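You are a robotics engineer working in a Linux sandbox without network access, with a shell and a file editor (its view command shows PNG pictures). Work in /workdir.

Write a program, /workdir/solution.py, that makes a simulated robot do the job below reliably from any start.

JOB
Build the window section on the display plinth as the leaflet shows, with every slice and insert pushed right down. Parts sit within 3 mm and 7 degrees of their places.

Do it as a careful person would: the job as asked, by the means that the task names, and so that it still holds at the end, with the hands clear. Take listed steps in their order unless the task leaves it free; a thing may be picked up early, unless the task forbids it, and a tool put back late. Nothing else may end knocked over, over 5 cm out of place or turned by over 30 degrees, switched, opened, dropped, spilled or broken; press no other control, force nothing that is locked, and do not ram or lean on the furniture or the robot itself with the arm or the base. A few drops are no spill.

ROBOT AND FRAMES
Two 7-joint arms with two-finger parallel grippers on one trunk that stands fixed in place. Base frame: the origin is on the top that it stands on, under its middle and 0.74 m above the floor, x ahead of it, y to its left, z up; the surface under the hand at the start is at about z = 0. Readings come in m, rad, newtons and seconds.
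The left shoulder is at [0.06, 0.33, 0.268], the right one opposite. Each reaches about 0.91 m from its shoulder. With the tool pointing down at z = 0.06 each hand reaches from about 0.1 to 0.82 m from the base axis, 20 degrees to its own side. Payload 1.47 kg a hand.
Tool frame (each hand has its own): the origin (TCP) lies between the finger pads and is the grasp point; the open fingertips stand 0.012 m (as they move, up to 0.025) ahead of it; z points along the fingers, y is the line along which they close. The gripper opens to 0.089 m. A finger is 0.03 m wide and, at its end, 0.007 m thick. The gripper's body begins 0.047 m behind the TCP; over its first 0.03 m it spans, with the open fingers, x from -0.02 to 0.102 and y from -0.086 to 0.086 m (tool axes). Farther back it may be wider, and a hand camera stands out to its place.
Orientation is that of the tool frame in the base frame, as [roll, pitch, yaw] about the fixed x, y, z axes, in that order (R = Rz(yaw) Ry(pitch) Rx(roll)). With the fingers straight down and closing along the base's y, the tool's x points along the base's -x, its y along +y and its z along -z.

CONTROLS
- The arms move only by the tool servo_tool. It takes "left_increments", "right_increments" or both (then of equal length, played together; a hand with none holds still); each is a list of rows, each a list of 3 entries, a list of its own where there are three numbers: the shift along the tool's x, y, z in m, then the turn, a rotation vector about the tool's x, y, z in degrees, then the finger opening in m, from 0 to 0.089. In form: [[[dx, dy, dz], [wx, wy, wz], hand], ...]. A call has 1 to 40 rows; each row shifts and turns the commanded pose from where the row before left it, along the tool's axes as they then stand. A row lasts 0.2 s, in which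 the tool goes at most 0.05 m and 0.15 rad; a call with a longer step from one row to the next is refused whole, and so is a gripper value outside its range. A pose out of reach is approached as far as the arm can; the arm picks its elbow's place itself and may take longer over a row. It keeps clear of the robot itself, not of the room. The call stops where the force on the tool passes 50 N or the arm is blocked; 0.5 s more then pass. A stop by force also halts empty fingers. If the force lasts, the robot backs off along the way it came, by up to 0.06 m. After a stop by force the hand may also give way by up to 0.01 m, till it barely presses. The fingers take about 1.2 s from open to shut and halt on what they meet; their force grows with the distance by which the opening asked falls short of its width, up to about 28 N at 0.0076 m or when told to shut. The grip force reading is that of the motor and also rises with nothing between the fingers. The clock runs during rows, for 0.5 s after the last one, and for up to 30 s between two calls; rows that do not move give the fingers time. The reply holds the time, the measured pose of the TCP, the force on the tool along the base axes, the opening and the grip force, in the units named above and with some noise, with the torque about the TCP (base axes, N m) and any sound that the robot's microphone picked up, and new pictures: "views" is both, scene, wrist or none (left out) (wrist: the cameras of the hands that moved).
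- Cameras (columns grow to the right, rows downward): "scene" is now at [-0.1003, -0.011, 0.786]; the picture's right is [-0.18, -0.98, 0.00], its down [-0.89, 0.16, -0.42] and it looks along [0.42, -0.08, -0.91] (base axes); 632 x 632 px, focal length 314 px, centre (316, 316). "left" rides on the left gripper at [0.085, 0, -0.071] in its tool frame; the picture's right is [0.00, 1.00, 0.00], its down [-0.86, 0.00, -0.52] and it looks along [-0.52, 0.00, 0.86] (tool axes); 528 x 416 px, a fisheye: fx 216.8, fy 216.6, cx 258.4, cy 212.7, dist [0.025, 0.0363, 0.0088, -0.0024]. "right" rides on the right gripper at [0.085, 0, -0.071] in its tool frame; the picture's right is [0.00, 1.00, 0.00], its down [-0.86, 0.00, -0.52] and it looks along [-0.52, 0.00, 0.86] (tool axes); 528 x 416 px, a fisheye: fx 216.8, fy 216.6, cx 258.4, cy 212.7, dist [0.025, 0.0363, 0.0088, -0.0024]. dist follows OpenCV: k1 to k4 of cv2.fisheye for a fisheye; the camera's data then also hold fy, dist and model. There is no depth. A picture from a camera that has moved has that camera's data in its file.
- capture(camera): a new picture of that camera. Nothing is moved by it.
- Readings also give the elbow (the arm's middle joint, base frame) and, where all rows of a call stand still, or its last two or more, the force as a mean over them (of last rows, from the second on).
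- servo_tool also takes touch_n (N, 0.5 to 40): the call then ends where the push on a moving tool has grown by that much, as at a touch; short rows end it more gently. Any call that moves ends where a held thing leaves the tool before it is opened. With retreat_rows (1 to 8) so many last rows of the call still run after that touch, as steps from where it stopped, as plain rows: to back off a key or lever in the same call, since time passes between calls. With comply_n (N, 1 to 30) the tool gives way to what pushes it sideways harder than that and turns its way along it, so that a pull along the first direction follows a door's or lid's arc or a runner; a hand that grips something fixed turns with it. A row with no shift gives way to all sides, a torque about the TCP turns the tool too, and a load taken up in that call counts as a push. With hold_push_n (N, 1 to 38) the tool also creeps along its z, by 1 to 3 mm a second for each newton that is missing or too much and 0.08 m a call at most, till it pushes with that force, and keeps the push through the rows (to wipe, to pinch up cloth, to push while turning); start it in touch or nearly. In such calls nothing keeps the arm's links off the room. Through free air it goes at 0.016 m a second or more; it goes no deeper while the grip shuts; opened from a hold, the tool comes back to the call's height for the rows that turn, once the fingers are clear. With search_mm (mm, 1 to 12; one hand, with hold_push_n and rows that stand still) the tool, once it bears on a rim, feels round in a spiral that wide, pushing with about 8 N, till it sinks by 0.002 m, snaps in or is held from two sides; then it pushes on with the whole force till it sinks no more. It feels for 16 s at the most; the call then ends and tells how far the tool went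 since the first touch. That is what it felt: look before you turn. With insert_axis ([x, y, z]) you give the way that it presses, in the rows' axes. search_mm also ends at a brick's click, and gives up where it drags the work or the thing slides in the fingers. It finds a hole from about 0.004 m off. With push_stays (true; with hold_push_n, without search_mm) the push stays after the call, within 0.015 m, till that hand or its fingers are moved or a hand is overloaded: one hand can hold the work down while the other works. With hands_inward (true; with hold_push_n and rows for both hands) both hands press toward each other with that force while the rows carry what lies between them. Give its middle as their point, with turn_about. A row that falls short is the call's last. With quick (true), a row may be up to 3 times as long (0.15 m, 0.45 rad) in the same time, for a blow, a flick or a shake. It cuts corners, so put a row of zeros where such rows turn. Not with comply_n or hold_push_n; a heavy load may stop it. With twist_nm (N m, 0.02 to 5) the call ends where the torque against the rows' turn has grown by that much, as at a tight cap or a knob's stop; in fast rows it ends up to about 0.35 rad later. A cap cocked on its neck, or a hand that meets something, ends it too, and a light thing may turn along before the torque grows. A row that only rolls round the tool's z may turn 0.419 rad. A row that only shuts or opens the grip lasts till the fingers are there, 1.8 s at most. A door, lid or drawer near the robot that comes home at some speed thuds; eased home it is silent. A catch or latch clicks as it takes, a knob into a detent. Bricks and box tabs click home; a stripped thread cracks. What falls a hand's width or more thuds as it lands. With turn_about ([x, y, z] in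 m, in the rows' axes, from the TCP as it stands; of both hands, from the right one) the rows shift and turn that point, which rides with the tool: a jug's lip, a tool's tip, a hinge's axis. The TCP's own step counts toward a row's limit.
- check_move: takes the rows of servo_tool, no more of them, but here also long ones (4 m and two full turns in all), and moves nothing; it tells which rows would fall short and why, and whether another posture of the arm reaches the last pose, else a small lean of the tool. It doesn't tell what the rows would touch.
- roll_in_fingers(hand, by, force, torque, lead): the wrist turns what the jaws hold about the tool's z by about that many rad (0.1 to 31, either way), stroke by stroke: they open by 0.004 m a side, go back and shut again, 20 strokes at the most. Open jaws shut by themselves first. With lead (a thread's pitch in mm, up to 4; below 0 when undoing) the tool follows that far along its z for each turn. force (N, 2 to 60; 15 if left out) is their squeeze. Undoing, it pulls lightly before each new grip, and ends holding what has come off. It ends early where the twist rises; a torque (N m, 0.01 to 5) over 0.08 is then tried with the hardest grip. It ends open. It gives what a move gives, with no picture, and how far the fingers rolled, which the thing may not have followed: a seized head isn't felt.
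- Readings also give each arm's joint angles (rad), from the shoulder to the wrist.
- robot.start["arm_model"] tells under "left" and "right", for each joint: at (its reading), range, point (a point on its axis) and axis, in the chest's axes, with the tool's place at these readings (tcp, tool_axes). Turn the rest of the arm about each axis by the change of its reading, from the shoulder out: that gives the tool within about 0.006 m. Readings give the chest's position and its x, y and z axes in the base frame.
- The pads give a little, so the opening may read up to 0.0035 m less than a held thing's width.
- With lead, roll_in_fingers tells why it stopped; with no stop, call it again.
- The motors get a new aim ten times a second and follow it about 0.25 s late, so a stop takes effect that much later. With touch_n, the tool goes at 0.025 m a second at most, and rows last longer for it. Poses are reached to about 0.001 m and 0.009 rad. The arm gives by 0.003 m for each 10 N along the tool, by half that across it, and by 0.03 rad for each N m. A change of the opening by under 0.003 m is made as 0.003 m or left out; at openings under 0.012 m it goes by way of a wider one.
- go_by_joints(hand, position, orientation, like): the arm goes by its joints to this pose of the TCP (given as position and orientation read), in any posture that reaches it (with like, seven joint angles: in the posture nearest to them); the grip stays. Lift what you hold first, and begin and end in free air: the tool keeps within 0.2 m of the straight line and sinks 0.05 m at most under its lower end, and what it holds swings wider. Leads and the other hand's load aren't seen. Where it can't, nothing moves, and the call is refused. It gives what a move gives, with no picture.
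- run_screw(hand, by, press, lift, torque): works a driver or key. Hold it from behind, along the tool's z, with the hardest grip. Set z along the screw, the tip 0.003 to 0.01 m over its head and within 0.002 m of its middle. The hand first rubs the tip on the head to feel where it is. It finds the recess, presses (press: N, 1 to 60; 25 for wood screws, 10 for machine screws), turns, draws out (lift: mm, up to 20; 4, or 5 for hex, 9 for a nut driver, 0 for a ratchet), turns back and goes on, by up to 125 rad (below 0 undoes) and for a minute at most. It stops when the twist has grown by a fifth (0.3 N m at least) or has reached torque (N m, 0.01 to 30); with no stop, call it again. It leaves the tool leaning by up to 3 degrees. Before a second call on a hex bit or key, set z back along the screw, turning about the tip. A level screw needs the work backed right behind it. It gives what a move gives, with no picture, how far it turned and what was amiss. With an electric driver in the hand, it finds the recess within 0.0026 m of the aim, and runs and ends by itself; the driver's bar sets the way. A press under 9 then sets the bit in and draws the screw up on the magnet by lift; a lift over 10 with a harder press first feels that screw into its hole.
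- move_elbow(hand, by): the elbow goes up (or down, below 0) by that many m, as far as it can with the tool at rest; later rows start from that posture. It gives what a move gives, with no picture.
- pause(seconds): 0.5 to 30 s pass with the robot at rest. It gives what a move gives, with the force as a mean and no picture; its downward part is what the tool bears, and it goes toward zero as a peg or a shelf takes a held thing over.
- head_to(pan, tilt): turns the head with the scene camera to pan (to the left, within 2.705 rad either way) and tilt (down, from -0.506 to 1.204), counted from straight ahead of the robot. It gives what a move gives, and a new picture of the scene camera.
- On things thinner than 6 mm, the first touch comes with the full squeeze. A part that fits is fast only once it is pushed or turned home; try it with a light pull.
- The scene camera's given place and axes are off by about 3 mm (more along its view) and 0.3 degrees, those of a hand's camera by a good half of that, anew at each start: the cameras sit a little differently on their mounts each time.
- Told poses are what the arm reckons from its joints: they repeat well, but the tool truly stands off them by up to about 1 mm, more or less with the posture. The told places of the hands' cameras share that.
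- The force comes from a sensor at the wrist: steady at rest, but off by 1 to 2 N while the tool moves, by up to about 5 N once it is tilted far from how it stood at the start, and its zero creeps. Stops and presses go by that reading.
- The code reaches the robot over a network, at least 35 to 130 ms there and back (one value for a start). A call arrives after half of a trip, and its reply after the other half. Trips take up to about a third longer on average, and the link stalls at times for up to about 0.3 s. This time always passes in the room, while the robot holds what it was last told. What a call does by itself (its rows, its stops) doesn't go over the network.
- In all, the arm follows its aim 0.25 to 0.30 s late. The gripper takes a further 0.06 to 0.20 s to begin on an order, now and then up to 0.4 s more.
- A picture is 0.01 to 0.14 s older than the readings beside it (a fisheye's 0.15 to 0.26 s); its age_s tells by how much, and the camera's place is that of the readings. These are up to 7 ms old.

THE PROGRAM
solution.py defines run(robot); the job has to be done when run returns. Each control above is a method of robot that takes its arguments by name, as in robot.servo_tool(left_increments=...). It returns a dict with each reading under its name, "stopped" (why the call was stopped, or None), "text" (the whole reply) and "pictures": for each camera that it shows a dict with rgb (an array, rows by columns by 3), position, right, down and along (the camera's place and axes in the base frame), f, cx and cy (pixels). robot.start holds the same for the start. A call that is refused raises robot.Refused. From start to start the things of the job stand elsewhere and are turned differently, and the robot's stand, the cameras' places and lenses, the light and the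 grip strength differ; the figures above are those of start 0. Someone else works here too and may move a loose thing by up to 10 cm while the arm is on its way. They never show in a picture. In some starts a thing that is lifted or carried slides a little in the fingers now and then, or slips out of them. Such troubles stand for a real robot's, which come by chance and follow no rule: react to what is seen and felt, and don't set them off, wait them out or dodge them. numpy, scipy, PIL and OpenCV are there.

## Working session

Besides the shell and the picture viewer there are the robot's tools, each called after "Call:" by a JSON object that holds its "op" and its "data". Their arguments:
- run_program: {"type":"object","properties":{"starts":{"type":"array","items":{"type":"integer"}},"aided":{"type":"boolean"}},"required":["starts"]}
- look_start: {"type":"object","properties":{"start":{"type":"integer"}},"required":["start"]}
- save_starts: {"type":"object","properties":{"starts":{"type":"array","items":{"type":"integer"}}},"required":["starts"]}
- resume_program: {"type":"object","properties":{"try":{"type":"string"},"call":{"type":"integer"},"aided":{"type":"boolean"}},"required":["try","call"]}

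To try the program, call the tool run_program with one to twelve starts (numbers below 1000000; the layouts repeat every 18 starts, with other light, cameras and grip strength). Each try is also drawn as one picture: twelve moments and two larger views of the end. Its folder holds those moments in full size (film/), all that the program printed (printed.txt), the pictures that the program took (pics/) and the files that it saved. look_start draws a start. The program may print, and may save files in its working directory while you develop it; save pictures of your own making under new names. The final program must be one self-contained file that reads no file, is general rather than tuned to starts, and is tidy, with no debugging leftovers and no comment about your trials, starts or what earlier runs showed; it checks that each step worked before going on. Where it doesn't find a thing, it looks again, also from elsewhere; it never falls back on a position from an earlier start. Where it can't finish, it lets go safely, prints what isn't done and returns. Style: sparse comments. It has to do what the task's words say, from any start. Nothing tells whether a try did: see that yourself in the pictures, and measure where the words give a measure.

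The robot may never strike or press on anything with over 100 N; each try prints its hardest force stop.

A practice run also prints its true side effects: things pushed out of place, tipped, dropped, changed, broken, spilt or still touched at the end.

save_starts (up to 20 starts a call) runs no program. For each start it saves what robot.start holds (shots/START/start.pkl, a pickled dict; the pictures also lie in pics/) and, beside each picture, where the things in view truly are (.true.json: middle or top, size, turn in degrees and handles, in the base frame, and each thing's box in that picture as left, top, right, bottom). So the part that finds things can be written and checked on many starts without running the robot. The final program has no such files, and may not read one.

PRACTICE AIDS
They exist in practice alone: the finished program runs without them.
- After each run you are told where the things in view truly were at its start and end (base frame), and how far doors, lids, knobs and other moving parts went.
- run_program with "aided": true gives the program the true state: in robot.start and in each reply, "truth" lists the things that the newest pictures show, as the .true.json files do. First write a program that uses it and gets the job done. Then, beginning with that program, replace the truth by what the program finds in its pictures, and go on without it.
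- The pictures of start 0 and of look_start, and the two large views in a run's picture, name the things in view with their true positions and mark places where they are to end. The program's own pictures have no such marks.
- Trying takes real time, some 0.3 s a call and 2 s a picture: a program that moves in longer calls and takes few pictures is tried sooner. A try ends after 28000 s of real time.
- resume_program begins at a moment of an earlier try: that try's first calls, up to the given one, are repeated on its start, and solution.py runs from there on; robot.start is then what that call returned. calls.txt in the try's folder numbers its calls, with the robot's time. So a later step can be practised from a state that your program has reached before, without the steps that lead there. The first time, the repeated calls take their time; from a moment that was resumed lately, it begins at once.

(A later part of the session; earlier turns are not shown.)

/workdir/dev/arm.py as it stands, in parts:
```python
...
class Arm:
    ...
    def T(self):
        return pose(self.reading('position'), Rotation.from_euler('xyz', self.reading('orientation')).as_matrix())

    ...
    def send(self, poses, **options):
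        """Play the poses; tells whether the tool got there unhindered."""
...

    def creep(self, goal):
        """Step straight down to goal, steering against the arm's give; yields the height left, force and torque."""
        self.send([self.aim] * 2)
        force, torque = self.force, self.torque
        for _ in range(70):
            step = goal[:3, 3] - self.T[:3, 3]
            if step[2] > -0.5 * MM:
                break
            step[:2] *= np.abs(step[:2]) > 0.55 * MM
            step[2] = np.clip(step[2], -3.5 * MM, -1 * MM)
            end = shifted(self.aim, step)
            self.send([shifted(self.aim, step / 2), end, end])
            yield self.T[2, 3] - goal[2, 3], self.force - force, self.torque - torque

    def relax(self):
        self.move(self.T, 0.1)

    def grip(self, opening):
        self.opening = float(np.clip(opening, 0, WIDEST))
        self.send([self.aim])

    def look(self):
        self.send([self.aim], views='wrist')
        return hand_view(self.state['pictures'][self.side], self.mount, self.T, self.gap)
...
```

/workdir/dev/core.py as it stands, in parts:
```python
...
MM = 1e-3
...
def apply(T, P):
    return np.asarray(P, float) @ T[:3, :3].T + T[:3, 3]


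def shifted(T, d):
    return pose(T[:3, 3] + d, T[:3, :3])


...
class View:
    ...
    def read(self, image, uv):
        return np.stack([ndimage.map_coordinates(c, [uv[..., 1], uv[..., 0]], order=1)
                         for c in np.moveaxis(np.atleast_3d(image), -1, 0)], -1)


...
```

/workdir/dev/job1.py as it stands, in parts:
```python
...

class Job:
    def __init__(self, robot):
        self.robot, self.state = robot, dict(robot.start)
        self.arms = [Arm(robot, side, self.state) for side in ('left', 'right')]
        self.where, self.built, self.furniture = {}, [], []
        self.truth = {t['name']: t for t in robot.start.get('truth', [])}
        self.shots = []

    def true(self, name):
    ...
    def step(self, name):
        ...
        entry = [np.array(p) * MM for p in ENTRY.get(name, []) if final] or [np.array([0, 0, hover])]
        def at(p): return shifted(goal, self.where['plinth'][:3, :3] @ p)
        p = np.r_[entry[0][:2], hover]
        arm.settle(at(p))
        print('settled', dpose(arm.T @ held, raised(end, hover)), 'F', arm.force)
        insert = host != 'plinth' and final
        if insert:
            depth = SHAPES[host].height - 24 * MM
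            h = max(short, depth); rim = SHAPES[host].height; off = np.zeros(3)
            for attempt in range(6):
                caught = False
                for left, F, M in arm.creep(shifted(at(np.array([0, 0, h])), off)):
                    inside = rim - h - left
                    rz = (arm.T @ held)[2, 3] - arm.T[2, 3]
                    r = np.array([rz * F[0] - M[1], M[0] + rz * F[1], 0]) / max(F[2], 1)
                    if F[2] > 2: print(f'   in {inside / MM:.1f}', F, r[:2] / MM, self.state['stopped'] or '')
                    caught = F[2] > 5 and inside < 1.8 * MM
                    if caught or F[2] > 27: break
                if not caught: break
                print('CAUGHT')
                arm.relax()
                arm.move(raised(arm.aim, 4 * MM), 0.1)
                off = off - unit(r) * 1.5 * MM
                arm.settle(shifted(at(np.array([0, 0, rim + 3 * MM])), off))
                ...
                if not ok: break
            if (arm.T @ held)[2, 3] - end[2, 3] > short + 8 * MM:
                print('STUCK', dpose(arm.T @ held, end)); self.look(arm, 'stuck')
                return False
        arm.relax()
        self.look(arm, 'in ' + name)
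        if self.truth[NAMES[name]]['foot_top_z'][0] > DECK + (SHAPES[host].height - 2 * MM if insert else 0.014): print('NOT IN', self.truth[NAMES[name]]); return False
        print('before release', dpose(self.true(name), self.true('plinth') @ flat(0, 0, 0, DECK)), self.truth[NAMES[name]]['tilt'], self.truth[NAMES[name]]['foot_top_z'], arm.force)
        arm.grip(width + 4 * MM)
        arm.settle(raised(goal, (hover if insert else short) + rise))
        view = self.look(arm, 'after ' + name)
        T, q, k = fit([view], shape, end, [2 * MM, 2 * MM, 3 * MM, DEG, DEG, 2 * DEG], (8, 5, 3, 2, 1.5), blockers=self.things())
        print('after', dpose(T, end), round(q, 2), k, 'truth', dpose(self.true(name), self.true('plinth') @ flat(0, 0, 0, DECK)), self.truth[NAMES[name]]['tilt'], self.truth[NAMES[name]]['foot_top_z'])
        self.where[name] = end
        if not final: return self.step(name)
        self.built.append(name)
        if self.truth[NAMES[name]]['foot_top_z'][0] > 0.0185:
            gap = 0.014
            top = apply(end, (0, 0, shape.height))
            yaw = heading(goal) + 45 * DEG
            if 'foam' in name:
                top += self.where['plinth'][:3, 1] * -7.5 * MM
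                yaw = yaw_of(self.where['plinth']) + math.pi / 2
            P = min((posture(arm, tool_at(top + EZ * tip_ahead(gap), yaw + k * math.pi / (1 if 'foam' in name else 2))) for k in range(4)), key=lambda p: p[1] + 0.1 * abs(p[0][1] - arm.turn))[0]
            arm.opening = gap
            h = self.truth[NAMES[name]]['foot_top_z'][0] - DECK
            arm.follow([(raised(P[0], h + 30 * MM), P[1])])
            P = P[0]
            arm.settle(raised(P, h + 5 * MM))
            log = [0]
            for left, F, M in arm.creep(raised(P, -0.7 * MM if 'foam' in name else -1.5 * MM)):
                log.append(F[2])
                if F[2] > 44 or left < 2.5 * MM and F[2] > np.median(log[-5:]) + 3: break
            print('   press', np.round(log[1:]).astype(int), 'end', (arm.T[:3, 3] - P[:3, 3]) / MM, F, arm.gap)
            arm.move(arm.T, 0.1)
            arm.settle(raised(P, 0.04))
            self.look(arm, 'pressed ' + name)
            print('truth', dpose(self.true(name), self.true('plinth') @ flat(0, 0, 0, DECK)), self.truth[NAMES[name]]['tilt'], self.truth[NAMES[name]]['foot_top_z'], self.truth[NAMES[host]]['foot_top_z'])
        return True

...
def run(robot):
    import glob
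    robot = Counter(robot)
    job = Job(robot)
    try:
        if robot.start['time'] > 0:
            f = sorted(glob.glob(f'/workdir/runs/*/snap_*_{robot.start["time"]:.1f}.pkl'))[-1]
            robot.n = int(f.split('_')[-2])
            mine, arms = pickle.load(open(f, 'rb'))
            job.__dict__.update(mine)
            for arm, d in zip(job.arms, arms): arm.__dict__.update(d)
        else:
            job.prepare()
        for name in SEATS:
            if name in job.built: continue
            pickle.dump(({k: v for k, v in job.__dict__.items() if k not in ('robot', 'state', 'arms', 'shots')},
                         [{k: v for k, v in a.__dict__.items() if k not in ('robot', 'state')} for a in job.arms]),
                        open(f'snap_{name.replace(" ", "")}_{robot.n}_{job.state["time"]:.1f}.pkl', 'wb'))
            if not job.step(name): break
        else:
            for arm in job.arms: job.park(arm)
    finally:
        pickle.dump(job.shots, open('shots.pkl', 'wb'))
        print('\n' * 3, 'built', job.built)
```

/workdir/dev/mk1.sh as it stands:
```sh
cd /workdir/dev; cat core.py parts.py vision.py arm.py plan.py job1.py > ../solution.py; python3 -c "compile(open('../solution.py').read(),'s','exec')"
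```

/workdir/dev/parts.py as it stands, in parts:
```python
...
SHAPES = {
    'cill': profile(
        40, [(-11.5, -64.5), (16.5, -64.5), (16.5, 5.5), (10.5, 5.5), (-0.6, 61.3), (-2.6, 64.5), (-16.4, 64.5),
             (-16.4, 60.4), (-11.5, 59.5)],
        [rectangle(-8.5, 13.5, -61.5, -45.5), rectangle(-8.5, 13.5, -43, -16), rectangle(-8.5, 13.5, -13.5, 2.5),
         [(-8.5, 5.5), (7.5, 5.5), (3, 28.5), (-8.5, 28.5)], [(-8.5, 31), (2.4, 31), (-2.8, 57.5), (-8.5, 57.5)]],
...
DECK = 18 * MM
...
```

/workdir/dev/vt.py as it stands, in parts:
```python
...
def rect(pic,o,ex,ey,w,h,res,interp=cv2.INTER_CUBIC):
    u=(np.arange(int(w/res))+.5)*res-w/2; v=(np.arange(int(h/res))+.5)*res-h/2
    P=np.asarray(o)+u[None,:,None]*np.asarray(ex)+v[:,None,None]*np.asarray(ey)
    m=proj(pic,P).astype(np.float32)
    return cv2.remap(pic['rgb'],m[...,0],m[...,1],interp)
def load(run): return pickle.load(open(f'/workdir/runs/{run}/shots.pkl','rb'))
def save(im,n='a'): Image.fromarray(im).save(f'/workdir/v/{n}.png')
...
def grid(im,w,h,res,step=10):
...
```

```bash
cd /workdir/dev; sed 's/np.float64//g; s/[()]//g' ../runs/027_start3/printed.txt | head -13 | cut -c1-150; python3 - <<'E'
import vt,numpy as np,cv2
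S=vt.load('027_start3')
ims=[vt.rect(s['pic'],(0.35,-0.06,0.255),(-1,0,0),(0,0,-1),0.12,0.11,0.00022) for s in S]
vt.save(np.hstack([vt.grid(np.clip(i*2.0,0,255).astype('uint8'),0.12,0.11,0.00022) for i in ims]))
E
```

```text
0.0 0 -10 x -10.8 [0.1, 0, -0.1, 15, 0.1, 29] [-9.  -4.3 28.7] 0.0
0.0 0 4 x 3.7 [0.1, 3, 0.1, 15, 0.0, 31] [-12.5  -4.3  30.8] 0.0
0.0 0 7 x 6.9 [0.1, 3, 0.1, 15, 0.0, 31] [-12.8  -5.   30.6] 0.0
0.0 0 9 x 8.8 [-0.1, 4, -0.2, 19, -0.2, 31] [-13.6  -5.2  30.8] 0.0
0.0 0 11 x 10.6 [0.2, 5, 0.1, 20, 0.1, 31] [-13.7  -4.5  31.3] 0.0
0.0 0 12 x 12.2 [0.2, 0, 0.0, 15, -0.1, 27, -0.2, 43] [-18.2  -5.5  42.9] 0.0
0.0 0 13 x 13.2 [0.0, 2, -0.1, 16, -0.2, 27, -0.3, 43] [-19.2  -6.2  43.4] 0.0
0.0 0 14 x 13.5 [0.1, 14, -0.1, 14, -0.1, 30] [-11.2  -4.3  30. ] 0.0
0.0 0 15 x 15.0 [-0.7, 0, -4.1, 0, -7.3, 0] [ 0.1 -0.2  0.4] 0.0
0.0 0 16 x 16.3 [-0.3, 0, -4.0, 0, -7.2, 0] [0.2 0.2 0.2] 0.0
0.0 -90 -10 x -10.2 [0.0, 0, -0.1, 14, -0.1, 24, -0.2, 38] [-14.8  -4.6  37.8] 0.0
0.0 -90 0 x 0.3 [0.0, 4, 0.0, 14, -0.1, 28] [-11.2  -3.7  28.2] 0.0
0.0 -90 1 x 0.9 [0.0, 7, -0.2, 14, -0.2, 28, -0.3, 38] [-15.3  -5.2  38.4] 0.0
```

View /workdir/v/a.png

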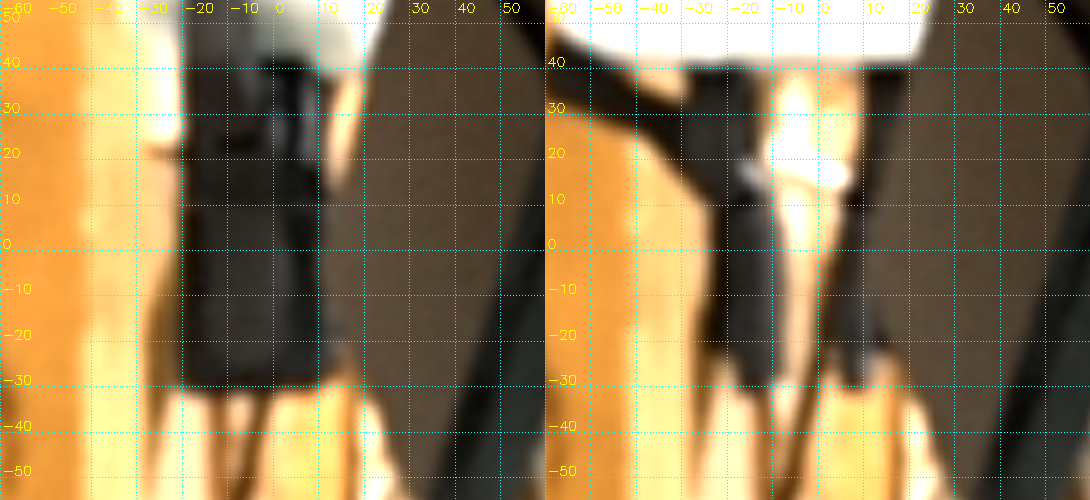

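```bash
cd /workdir/dev; python3 - <<'E'
s=open('arm.py').read()
a=s.index("    def creep(self, goal):"); b=s.index("    def relax(self):")
s=s[:a]+'''    def creep(self, goal):
        """Step down to goal, steering against the arm's give and yielding to side forces.

        Yields the height left, the force and the torque after each step."""
        self.send([self.aim] * 3)
        rest, slack, force, stride = np.r_[self.force, self.torque], np.zeros(2), np.zeros(3), 3 * MM
        for _ in range(70):
            step = goal[:3, 3] - self.T[:3, 3]
            if step[2] > -0.5 * MM:
                break
            if force[2] > 2:
                slack = np.clip(slack + 0.5 * (force[:2] * 0.25 * MM - step[:2] - slack), -2.5 * MM, 2.5 * MM)
                step[:2] = 0.8 * (step[:2] + slack) + force[:2] * 0.12 * MM
            else:
                step[:2] = (step[:2] + slack) * (np.abs(step[:2] + slack) > 0.55 * MM)
            step[2] = np.clip(step[2], -stride, -1 * MM)
            end = shifted(self.aim, step)
            self.send([shifted(self.aim, step / 2)] + [end] * 3)
            before, (force, torque) = force, np.split(np.r_[self.force, self.torque] - rest, 2)
            stride = 4.5 * MM if force[2] > 8 and abs(force[2] - before[2]) < 1.5 else 2.5 * MM
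            yield self.T[2, 3] - goal[2, 3], force, torque

'''+s[b:]
open('arm.py','w').write(s)
s=open('job1.py').read()
s=s.replace("gap = 0.014\n","gap = 0.014 if 'foam' in name else GAP\n")
s=s.replace("h = max(short, depth); rim = SHAPES[host].height; off = np.zeros(3)","h = max(short, depth); rim = SHAPES[host].height; off = BIAS")
s=s.replace("print(f'   in {inside / MM:.1f}', F, r[:2] / MM,","print(f'   in {inside / MM:.1f}', F, (arm.T[:2, 3] - goal[:2, 3]) / MM,")
s=s.replace("        arm.grip(width + 4 * MM)\n","        released = arm.T @ held\n        arm.grip(width + 4 * MM)\n")
s=s.replace("top = apply(end, (0, 0, shape.height))\n","top = np.r_[apply(released, (0, 0, shape.height))[:2], DECK + shape.height] + BIAS2\n")
s=s.replace("                log.append(F[2])\n","                log.append(F[2]); print('   p', (arm.T[:3, 3] - P[:3, 3]) / MM, F, round(arm.gap / MM, 1))\n")
s=s.replace("            if not job.step(name): break\n","            if not job.step(name) or name == LAST: break\n")
s=s.replace("class Job:","GAP, BIAS, BIAS2, LAST = 0.022, np.zeros(3), np.zeros(3), 'wide steel'\n\n\nclass Job:")
open('job1.py','w').write(s)
E
sh mk1.sh; ls ../runs/026_start5/ | grep snap_w
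```

```text
snap_widesteel_171_234.0.pkl
```

```bash
cd /workdir; ls; ls dev; wc -l dev/*.py; cat dev/mk1.sh; cat dev/core.py
```

```text
dev
pics
runs
shots
solution.py
start0
v
T.py
arm.py
base.py
bundle.py
core.py
ex1.py
ex2.py
ex3.py
ex4.py
ex5.py
ex6.py
ex7.py
ex8.py
ex9.py
job0.py
job1.py
mk1.sh
parts.py
plan.py
show.py
t1.py
t2.py
t3.py
t4.py
tmp.py
vision.py
vt.py
    12 dev/T.py
   193 dev/arm.py
    40 dev/base.py
   119 dev/bundle.py
   235 dev/core.py
    28 dev/ex1.py
    45 dev/ex2.py
    32 dev/ex3.py
    24 dev/ex4.py
    54 dev/ex5.py
    11 dev/ex6.py
    25 dev/ex7.py
    16 dev/ex8.py
    29 dev/ex9.py
   264 dev/job0.py
   345 dev/job1.py
    83 dev/parts.py
    90 dev/plan.py
    10 dev/show.py
    28 dev/t1.py
    37 dev/t2.py
    22 dev/t3.py
     7 dev/t4.py
   256 dev/tmp.py
   116 dev/vision.py
    34 dev/vt.py
  2155 total
cd /workdir/dev; cat core.py parts.py vision.py arm.py plan.py job1.py > ../solution.py; python3 -c "compile(open('../solution.py').read(),'s','exec')"
import itertools
import math

import cv2
import numpy as np
from scipy import ndimage
from scipy.spatial.transform import Rotation

MM = 1e-3
DEG = math.pi / 180
EX, EY, EZ = np.eye(3)


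# ---------------------------------------------------------------- poses

def rot(vec):
    return Rotation.from_rotvec(np.asarray(vec, float)).as_matrix()


def rotvec(R):
    return Rotation.from_matrix(R).as_rotvec()


def pose(p=(0, 0, 0), R=None):
    T = np.eye(4)
    T[:3, 3] = p
    if R is not None:
        T[:3, :3] = R
    return T


def flat(x, y, yaw=0.0, z=0.0):
    return pose((x, y, z), rot(EZ * yaw))


def inv(T):
    return pose(-T[:3, :3].T @ T[:3, 3], T[:3, :3].T)


def apply(T, P):
    return np.asarray(P, float) @ T[:3, :3].T + T[:3, 3]


def shifted(T, d):
    return pose(T[:3, 3] + d, T[:3, :3])


def yaw_of(T):
    return math.atan2(T[1, 0], T[0, 0])


def wrap(a, period=2 * math.pi):
    return (a + period / 2) % period - period / 2


def unit(v):
    return v / (np.linalg.norm(v, axis=-1, keepdims=True) + 1e-12)


def corners(box):
    return np.array([[x, y, z] for x in box[:, 0] for y in box[:, 1] for z in box[:, 2]])


def rectangle(x0, x1, y0, y1):
    return [(x0, y0), (x1, y0), (x1, y1), (x0, y1)]


# ---------------------------------------------------------------- shapes (sizes in mm)

RIM, OUTLINE = 0, 1


class Shape:
    """Edges to match in pictures and boxes that fill the thing, in its own frame (origin under its middle)."""

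    def __init__(self, height, colour, turns=1):
        self.height, self.colour, self.turns = height * MM, colour, turns
        self.edges, self.boxes = [], []

    def box(self, x0, x1, y0, y1, z0=0, z1=None):
        z1 = self.height / MM if z1 is None else z1
        self.boxes.append(np.array([[x0, y0, z0], [x1, y1, z1]]) * MM)
        return self

    def rim(self, polygon, z=None, hole=False, skip=()):
        """Anticlockwise border of a bright upward face."""
        z = self.height / MM if z is None else z
        P = np.array([(x, y, z) for x, y in polygon]) * MM
        for i, (a, b) in enumerate(zip(P, np.roll(P, -1, 0))):
            if i not in skip:
                self.edges.append((a, b, EZ, unit(np.cross(b - a, EZ)) * (-1 if hole else 1), RIM))
        return self

    def loft(self, rings, skip=(), top=True):
        """Outline edges of the solid through anticlockwise rings, given as (polygon, z) from the foot up."""
        L = [np.array([(x, y, z) for x, y in polygon]) * MM for polygon, z in rings]
        n = len(L[0])
        N = [unit(np.cross(np.roll(a, -1, 0) - a, b - a)) for a, b in zip(L, L[1:])]
        faces = [np.tile(-EZ, (n, 1))] + N + [np.tile(EZ, (n, 1))]
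        for k, ring in enumerate(L):
            for i in range(n):
                if (top or k < len(N)) and (k > 0 or i not in skip):
                    self.edges.append((ring[i], ring[(i + 1) % n], faces[k][i], faces[k + 1][i], OUTLINE))
                if k < len(N) and np.cross(N[k][i - 1], N[k][i])[2] > 0 and i not in skip and (i - 1) % n not in skip:
                    self.edges.append((ring[i], L[k + 1][i], N[k][i - 1], N[k][i], OUTLINE))
        return self

    def sample(self, spacing=1.5 * MM, margin=0.8 * MM, counts=None):
        rows = []
        self.counts = []
        for k, (a, b, n1, n2, kind) in enumerate(self.edges):
            length = np.linalg.norm(b - a)
            t = (b - a) / length
            n = max(1, int((length - 2 * margin) / spacing)) if counts is None else counts[k]
            self.counts.append(n)
            for s in margin + (np.arange(n) + 0.5) / n * (length - 2 * margin):
                rows.append([*(a + t * s), *t, *n1, *n2, kind, k])
        rows = np.array(rows)
        self.points, self.tangent, self.n1, self.n2 = (rows[:, 3 * i:3 * i + 3] for i in range(4))
        self.kind, self.edge = rows[:, 12].astype(int), rows[:, 13].astype(int)
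        return self


# ---------------------------------------------------------------- pictures

def likeness(rgb, colour):
    """How much each pixel has the named colour, from 0 to 1."""
    r, g, b = np.moveaxis(np.log(rgb + 6.0), -1, 0)
    r, b = r - g, b - g
    if colour == 'red':
        m = (r - np.maximum(b, 0) - 0.3) / 0.26
    elif colour == 'yellow':
        m = np.minimum((-b - 1.6 * r - 0.25) / 0.3, (r + 0.08) / 0.08)
    elif colour == 'green':
        m = (-np.maximum(r, b) - 0.14) / 0.08
    else:
        m = (b - r - 0.3) / 0.3
    return np.clip(m, 0, 1)


class View:
    def __init__(self, picture, mount=None):
        self.rgb = picture['rgb'].astype(np.float32)
        axes = Rotation.from_matrix(np.column_stack([picture[k] for k in ('right', 'down', 'along')])).as_matrix()
        self.told = pose(picture['position'], axes)
        self.mount = np.eye(4) if mount is None else mount
        self.focal = np.array([picture['f'], picture.get('fy', picture['f'])])
        self.centre = np.array([picture['cx'], picture['cy']])
        self.dist = picture.get('dist')
        self.valid = np.pad(np.ones(np.subtract(self.rgb.shape[:2], 8), np.float32), 4)
        self.blockers = []

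    @property
    def T(self):
        return self.told @ self.mount

    def project(self, P):
        c = apply(inv(self.T), P)
        if self.dist is None:
            return c[..., :2] / np.maximum(c[..., 2:], 1e-3) * self.focal + self.centre
        r = np.hypot(c[..., 0], c[..., 1]) + 1e-12
        a = np.minimum(np.arctan2(r, c[..., 2]), 1.5)
        k, s = self.dist, a * a
        a = a * (1 + s * (k[0] + s * (k[1] + s * (k[2] + s * k[3]))))
        return c[..., :2] * (a / r)[..., None] * self.focal + self.centre

    def clear(self):
        """The pixels that show the room and not the hand."""
        mask = self.valid.copy()
        for T, boxes in self.blockers:
            for box in boxes:
                hull = cv2.convexHull(self.project(apply(T, corners(box))).round().astype(np.int32))
                cv2.fillConvexPoly(mask, hull, 0.0)
        return cv2.erode(mask, np.ones((5, 5)))

    def read(self, image, uv):
        return np.stack([ndimage.map_coordinates(c, [uv[..., 1], uv[..., 0]], order=1)
                         for c in np.moveaxis(np.atleast_3d(image), -1, 0)], -1)


def hidden(P, eye, T, boxes, grow):
    """Whether the boxes of a thing at T stand between the points and the eye."""
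    Ti = inv(T)
    o = apply(Ti, P)
    d = apply(Ti, eye) - o
    d[np.abs(d) < 1e-9] = 1e-9
    out = np.zeros(len(P), bool)
    for lo, hi in boxes:
        a, b = (lo - grow - o) / d, (hi + grow - o) / d
        near, far = np.minimum(a, b).max(1), np.maximum(a, b).min(1)
        out |= (near < far) & (far > 0.01) & (near < 1)
    return out


def measure(view, shape, T, reach, blockers=()):
    """For each visible model point: its place, px per m of shift, px to the edge seen, and that edge's weight."""
    R, eye = T[:3, :3], view.T[:3, 3]
    P = apply(T, shape.points)
    n1, n2 = shape.n1 @ R.T, shape.n2 @ R.T
    ray = unit(eye - P)
    f1, f2 = (n1 * ray).sum(1), (n2 * ray).sum(1)
    rim = shape.kind == RIM
    keep = np.where(rim, f1 > 0.1, f1 * f2 < 0)
    keep &= rim | ~hidden(P, eye, T, shape.boxes, -1.3 * MM)
    for Tb, boxes in [*view.blockers, *blockers]:
        keep &= ~hidden(P, eye, Tb, boxes, 0.5 * MM)
    uv = view.project(P)
    keep &= view.read(view.valid, uv)[:, 0] > 0.99
    index = np.flatnonzero(keep)
    P, uv, rim = P[index], uv[index], rim[index]
    J = np.stack([view.project(P + 1e-5 * e) - uv for e in np.eye(3)], -1) / 1e-5
    t = unit(np.einsum('nij,nj->ni', J, shape.tangent[index] @ R.T))
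    n = t[:, ::-1] * [1, -1]
    outward = np.where(rim[:, None], n2[index], n1[index] + n2[index])
    n *= np.sign(np.einsum('ni,nij,nj->n', n, J, outward))[:, None]
    g = np.einsum('ni,nij->nj', n, J)

    s = np.arange(-math.ceil(reach) - 3, math.ceil(reach) + 3.1, 0.5)
    line = uv[:, None] + n[:, None] * s[:, None]
    profile = sum(view.read(view.rgb, line + t[:, None] * k) for k in (-1, 0, 1)) / 3
    slope = ndimage.gaussian_filter1d(profile, 1.0, axis=1, order=1) * 2
    strength = np.where(rim[:, None], np.maximum(-slope.mean(2), 0), np.sqrt((slope ** 2).mean(2)))
    score = strength / (strength + 12)
    if shape.colour not in ('white', 'steel'):
        like = likeness(profile, shape.colour)
        inner, outer = np.roll(like, 3, 1), np.roll(like, -3, 1)
        plain = 0.0 if shape.colour == 'red' else 0.55
        score = score * (plain + (1 - plain) * np.where(rim[:, None], inner, np.clip(inner - outer, -1, 1)))
    peak = (strength >= np.roll(strength, 1, 1)) & (strength > np.roll(strength, -1, 1)) & (np.abs(s) <= reach)
    score = np.where(peak & (strength > 2.5), score, 0)
    best = np.clip(np.argmax(score * np.exp(-0.7 * (s / reach) ** 2), 1), 1, len(s) - 2)
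    rows = np.arange(len(P))
    a, b, c = (strength[rows, best + k] for k in (-1, 0, 1))
    d = s[best] + 0.25 * np.clip((a - c) / np.minimum(a - 2 * b + c, -1e-6), -1, 1)
    return index, P, g, d, score[rows, best]
```

```bash
cd /workdir/dev; cat parts.py vision.py
```

```text
# ---------------------------------------------------------------- the things of the job

def profile(height, outer, holes, boxes, gaskets=()):
    shape = Shape(height, 'white').rim(outer).loft([(outer, 0), (outer, height)], skip=gaskets, top=False)
    for hole in holes:
        shape.rim(hole, hole=True)
    for box in boxes:
        shape.box(*box)
    return shape.sample()


def bar(width, depth, height, colour, bevel, wall=None):
    def ring(k):
        return rectangle(k - width / 2, width / 2 - k, k - depth / 2, depth / 2 - k)

    shape = Shape(height, colour, turns=4 if width == depth else 2)
    shape.loft([(ring(bevel), 0), (ring(0), 3), (ring(0), height - 3), (ring(bevel), height)])
    if wall:
        shape.rim(ring(wall), hole=True)
    return shape.box(-width / 2, width / 2, -depth / 2, depth / 2).sample()


def glazing_unit():
    outer = rectangle(-35, 35, -14, 14)
    shape = Shape(75, 'white').rim(rectangle(-35, 35, 10, 14)).rim(rectangle(-35, 35, -14, -10))
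    shape.rim(rectangle(-30, -22, -10, 10), skip=(0, 2)).loft([(outer, 0), (outer, 75)], top=False)
    return shape.box(-35, 35, -14, 14).sample()


def plinth_pegs():
    shape = Shape(30, 'red')
    for x0, x1, y0, y1 in [(-103.25, -82.25, -35, -9), (-74.25, -27.25, -3, 9.5), (-12.2, 28.8, -17, -6.5),
                           (36.6, 44.8, -67.45, -52.05), (77, 107.75, -42.45, -23.5)]:
        foot, top = rectangle(x0, x1, y0, y1), rectangle(x0 + 2.5, x1 - 2.5, y0 + 2.5, y1 - 2.5)
        shape.loft([(foot, 18), (foot, 26.2), (top, 30)]).rim(top).box(x0, x1, y0, y1, 18, 27)
    return shape.box(109.5, 115.5, -47, -19, 18, 31).sample()


SHAPES = {
    'cill': profile(
        40, [(-11.5, -64.5), (16.5, -64.5), (16.5, 5.5), (10.5, 5.5), (-0.6, 61.3), (-2.6, 64.5), (-16.4, 64.5),
             (-16.4, 60.4), (-11.5, 59.5)],
        [rectangle(-8.5, 13.5, -61.5, -45.5), rectangle(-8.5, 13.5, -43, -16), rectangle(-8.5, 13.5, -13.5, 2.5),
         [(-8.5, 5.5), (7.5, 5.5), (3, 28.5), (-8.5, 28.5)], [(-8.5, 31), (2.4, 31), (-2.8, 57.5), (-8.5, 57.5)]],
        [(-11.5, 16.5, -64.5, 5.5), (-11.5, 8, 5.5, 33), (-11.5, 2.5, 33, 64.5), (-16.5, -11.5, 59.5, 64.5)]),
    'frame': profile(
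        50, [(-37, -35), (17, -35), (17, 21), (37, 21), (37, 27), (29, 35), (-37, 35)],
        [rectangle(-34, 14, 18.5, 32), rectangle(-34, -20.5, -16, 16), rectangle(-18, 14, -16, 16),
         rectangle(-34, 14, -32, -18.5), [(17, 24), (34, 24), (34, 26), (28, 32), (17, 32)]],
        [(-37, 17, -35, 35), (17, 35, 21, 33)], gaskets=(2,)),
    'sash': profile(
        60, [(-39, -34), (23, -34), (23, 20), (43, 20), (43, 25), (34, 34), (-25, 34), (-25, -22), (-43, -22),
             (-43, -30)],
        [rectangle(-22, 20, 19.5, 31), rectangle(-22, 20, -16, 17), rectangle(-22, 20, -31, -18.5),
         rectangle(-39.4, -25, -31, -25), [(23, 23), (40, 23), (40, 24), (33, 31), (23, 31)]],
        [(-25, 23, -34, 34), (23, 41, 20, 32), (-42, -25, -34, -22)], gaskets=(2, 7)),
    'square steel': bar(31, 31, 74, 'steel', 1.2, wall=1.8),
    'wide steel': bar(41, 32, 84, 'steel', 1.2, wall=1.8),
    'yellow foam': bar(47, 12, 70, 'yellow', 1.4),
    'green foam': bar(41, 11.5, 80, 'green', 1.4),
    'glazing': glazing_unit(),
    'bridge': bar(5, 28, 94, 'blue', 1.5),
    'bead': profile(90, [(-10, -11.2), (5, -11.2), (10, -2.2), (10, 11.2), (-10, 11.2)],
                    [rectangle(-7, 2.1, -8.2, 8.2)], [(-10, 10, -11.2, 11.2)], gaskets=(3,)),
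    'plinth': plinth_pegs(),
}
DECK = 18 * MM

# The leaflet's steps in order: what locates the part, and its place on that (mm).
SEATS = {
    'cill': ('plinth', -95.25, 7.5),
    'frame': ('plinth', -40.75, -22.0),
    'sash': ('plinth', 9.3, -37.0),
    'square steel': ('frame', -2.0, 0.0),
    'wide steel': ('sash', -1.0, 0.5),
    'yellow foam': ('frame', -10.0, -25.25),
    'green foam': ('sash', -1.0, -24.75),
    'glazing': ('plinth', 74.0, -33.0),
    'bridge': ('plinth', 35.7, -33.0),
    'bead': ('plinth', 43.15, -59.75),
}


def weigh(d, w, reach):
    return w / (1 + (d / (0.35 * reach)) ** 2) ** 2 / 0.6 ** 2


def fit(views, shape, T, sigma, reaches=(5, 3, 2, 1.5), frame=None, blockers=()):
    """Pose near T that matches the pictures, with the share of edges seen there and their number.

    sigma is the doubt in T: three shifts and three turns along and about the axes of frame."""
    frame = pose(T[:3, 3]) if frame is None else frame
    A, pivot = frame[:3, :3], frame[:3, 3]
    prior, x, moved = 1 / np.asarray(sigma) ** 2, np.zeros(6), T
    for reach in reaches:
        _, P, g, d, w = (np.concatenate(k) for k in zip(*(measure(v, shape, moved, reach, blockers) for v in views)))
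        if len(d) < 12:
            return T, 0.0, 0
        J = np.hstack([g @ A, np.cross(P - pivot - A @ x[:3], g) @ A])
        step = np.zeros(6)
        for scale in (2.0, 1.4, 1.0):
            W = weigh(d - J @ step, w, reach * scale)
            step = np.linalg.solve(J.T @ (J * W[:, None]) + np.diag(prior), J.T @ (W * d) - prior * x)
        x += step
        moved = frame @ pose(x[:3], rot(x[3:])) @ inv(frame) @ T
    agree = np.minimum(w / 0.45, 1) * np.exp(-((d - J @ step) / 0.8) ** 2)
    return moved, float(agree.mean()), len(d)


def calibrate(views, T):
    """Fit the views' shared camera mount, in place, together with the plinth's pose."""
    mount, shape = views[0].mount, SHAPES['plinth']
    prior = 1 / np.array([3 * MM] * 3 + [0.3 * DEG] * 3 + [0.02, 0.02, 0.1 * MM, 0.02 * DEG, 0.02 * DEG, 0.1]) ** 2
    x = np.zeros(12)
    x[:6] = np.r_[mount[:3, 3], rotvec(mount[:3, :3])]
    for reach in (9, 7, 5, 3, 2, 1.5, 1.5):
        H, b = np.diag(prior), -prior * x
        for v in views:
            _, P, g, d, w = measure(v, shape, T, reach)
            W, C = weigh(d, w, reach), v.T
            J = np.hstack([-g @ C[:3, :3], -np.cross(P - C[:3, 3], g) @ C[:3, :3], g, np.cross(P - T[:3, 3], g)])
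            H, b = H + J.T @ (J * W[:, None]), b + J.T @ (W * d)
        step = np.linalg.solve(H, b)
        x += step
        mount[:] = pose(x[:3], rot(x[3:6]))
        T = pose(T[:3, 3] + step[6:9], rot(step[9:]) @ T[:3, :3])
    return T


def plan_view(views, shape, z, lo, hi, cell):
    """What the pictures show in the level plane at z: gradients of brightness, or the shape's colour."""
    X, Y = np.meshgrid(np.arange(lo[0], hi[0], cell), np.arange(lo[1], hi[1], cell))
    P = np.stack([X, Y, np.full_like(X, z)], -1)
    total, weight = 0, 0
    for v in views:
        uv = v.project(P).astype(np.float32)
        eye = v.T[:3, 3]
        w = cv2.remap(v.clear(), uv, None, cv2.INTER_LINEAR)
        w = w * ((eye[2] - z) / np.linalg.norm(P - eye, axis=-1) ** 3 * v.focal[0] ** 2).astype(np.float32)
        if shape.colour in ('white', 'steel'):
            image = cv2.GaussianBlur(cv2.remap(v.rgb.mean(2), uv, None, cv2.INTER_LINEAR), (0, 0), 0.7 * MM / cell)
            g = np.stack(np.gradient(image, cell / MM)[::-1], -1)
            value = g / np.sqrt((g ** 2).sum(-1, keepdims=True) + 5.0 ** 2)
        else:
            value = cv2.remap(likeness(v.rgb, shape.colour), uv, None, cv2.INTER_LINEAR)[..., None]
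        total, weight = total + value * w[..., None], weight + w[..., None]
    return (total / (weight + 2e4)).astype(np.float32)


def stamp(shape, yaw, cell):
    """The pattern that plan_view shows of the shape turned by yaw."""
    R = rot(EZ * yaw)
    half = int(np.linalg.norm(shape.points[:, :2], axis=1).max() / cell) + 5
    if shape.colour in ('white', 'steel'):
        top = shape.points[:, 2] > shape.height - 0.1 * MM
        inward = -np.where((shape.kind == RIM)[:, None], shape.n2, unit(shape.n1 * [1, 1, 0]))[top] @ R.T
        at = (shape.points[top] @ R.T)[:, :2] / cell + half
        out, corner = np.zeros((2 * half + 1, 2 * half + 1, 2), np.float32), np.floor(at).astype(int)
        for step in ((0, 0), (0, 1), (1, 0), (1, 1)):
            k = corner + step
            np.add.at(out, (k[:, 1], k[:, 0]), inward[:, :2] * np.prod(1 - np.abs(at - k), axis=1)[:, None])
        return out / int(top.sum())
    k = np.arange(-half, half + 1) * cell
    Q = np.stack(np.meshgrid(k, k), -1) @ R[:2, :2]
    gap = np.min([np.maximum(lo[:2] - Q, Q - hi[:2]).max(-1) for lo, hi in shape.boxes], 0)
    inside, around = gap < 0, (gap > 2 * MM) & (gap < 6 * MM)
    return (inside / inside.sum() - 0.8 * around / around.sum()).astype(np.float32)[..., None]


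def candidates(views, shape, lo, hi, base=0.0, cell=1.5 * MM, count=4):
    """The likeliest upright poses of the shape in a rectangle of the bench, as (score, pose)."""
    radius = np.linalg.norm(shape.points[:, :2], axis=1).max()
    pad = (int(radius / cell) + 5) * cell
    field = plan_view(views, shape, base + shape.height, np.subtract(lo, pad), np.add(hi, pad), cell)
    span = 2 * math.pi / shape.turns
    yaws = np.linspace(0, span, math.ceil(span / min(10 * DEG, 2.2 * cell / radius)), endpoint=False)
    best, turn = None, None
    for yaw in yaws:
        score = cv2.matchTemplate(field, stamp(shape, yaw, cell), cv2.TM_CCORR)
        if best is None:
            best, turn = score, np.zeros_like(score)
        turn[score > best] = yaw
        best = np.maximum(best, score)
    found = []
    for _ in range(count):
        i, j = np.unravel_index(np.argmax(best), best.shape)
        found.append((float(best[i, j]), flat(lo[0] + j * cell, lo[1] + i * cell, float(turn[i, j]), base)))
        cv2.circle(best, (int(j), int(i)), int(0.02 / cell), -1.0, -1)
    return found


def hand_view(picture, mount, tool, gap):
    view = View(picture, mount)
    rows, columns = np.indices(view.valid.shape)
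    view.valid *= (np.hypot(columns - view.centre[0], rows - view.centre[1]) < 255) & (rows < view.centre[1] + 132)
    view.blockers.append((tool, finger_boxes(gap)))
    return view
```

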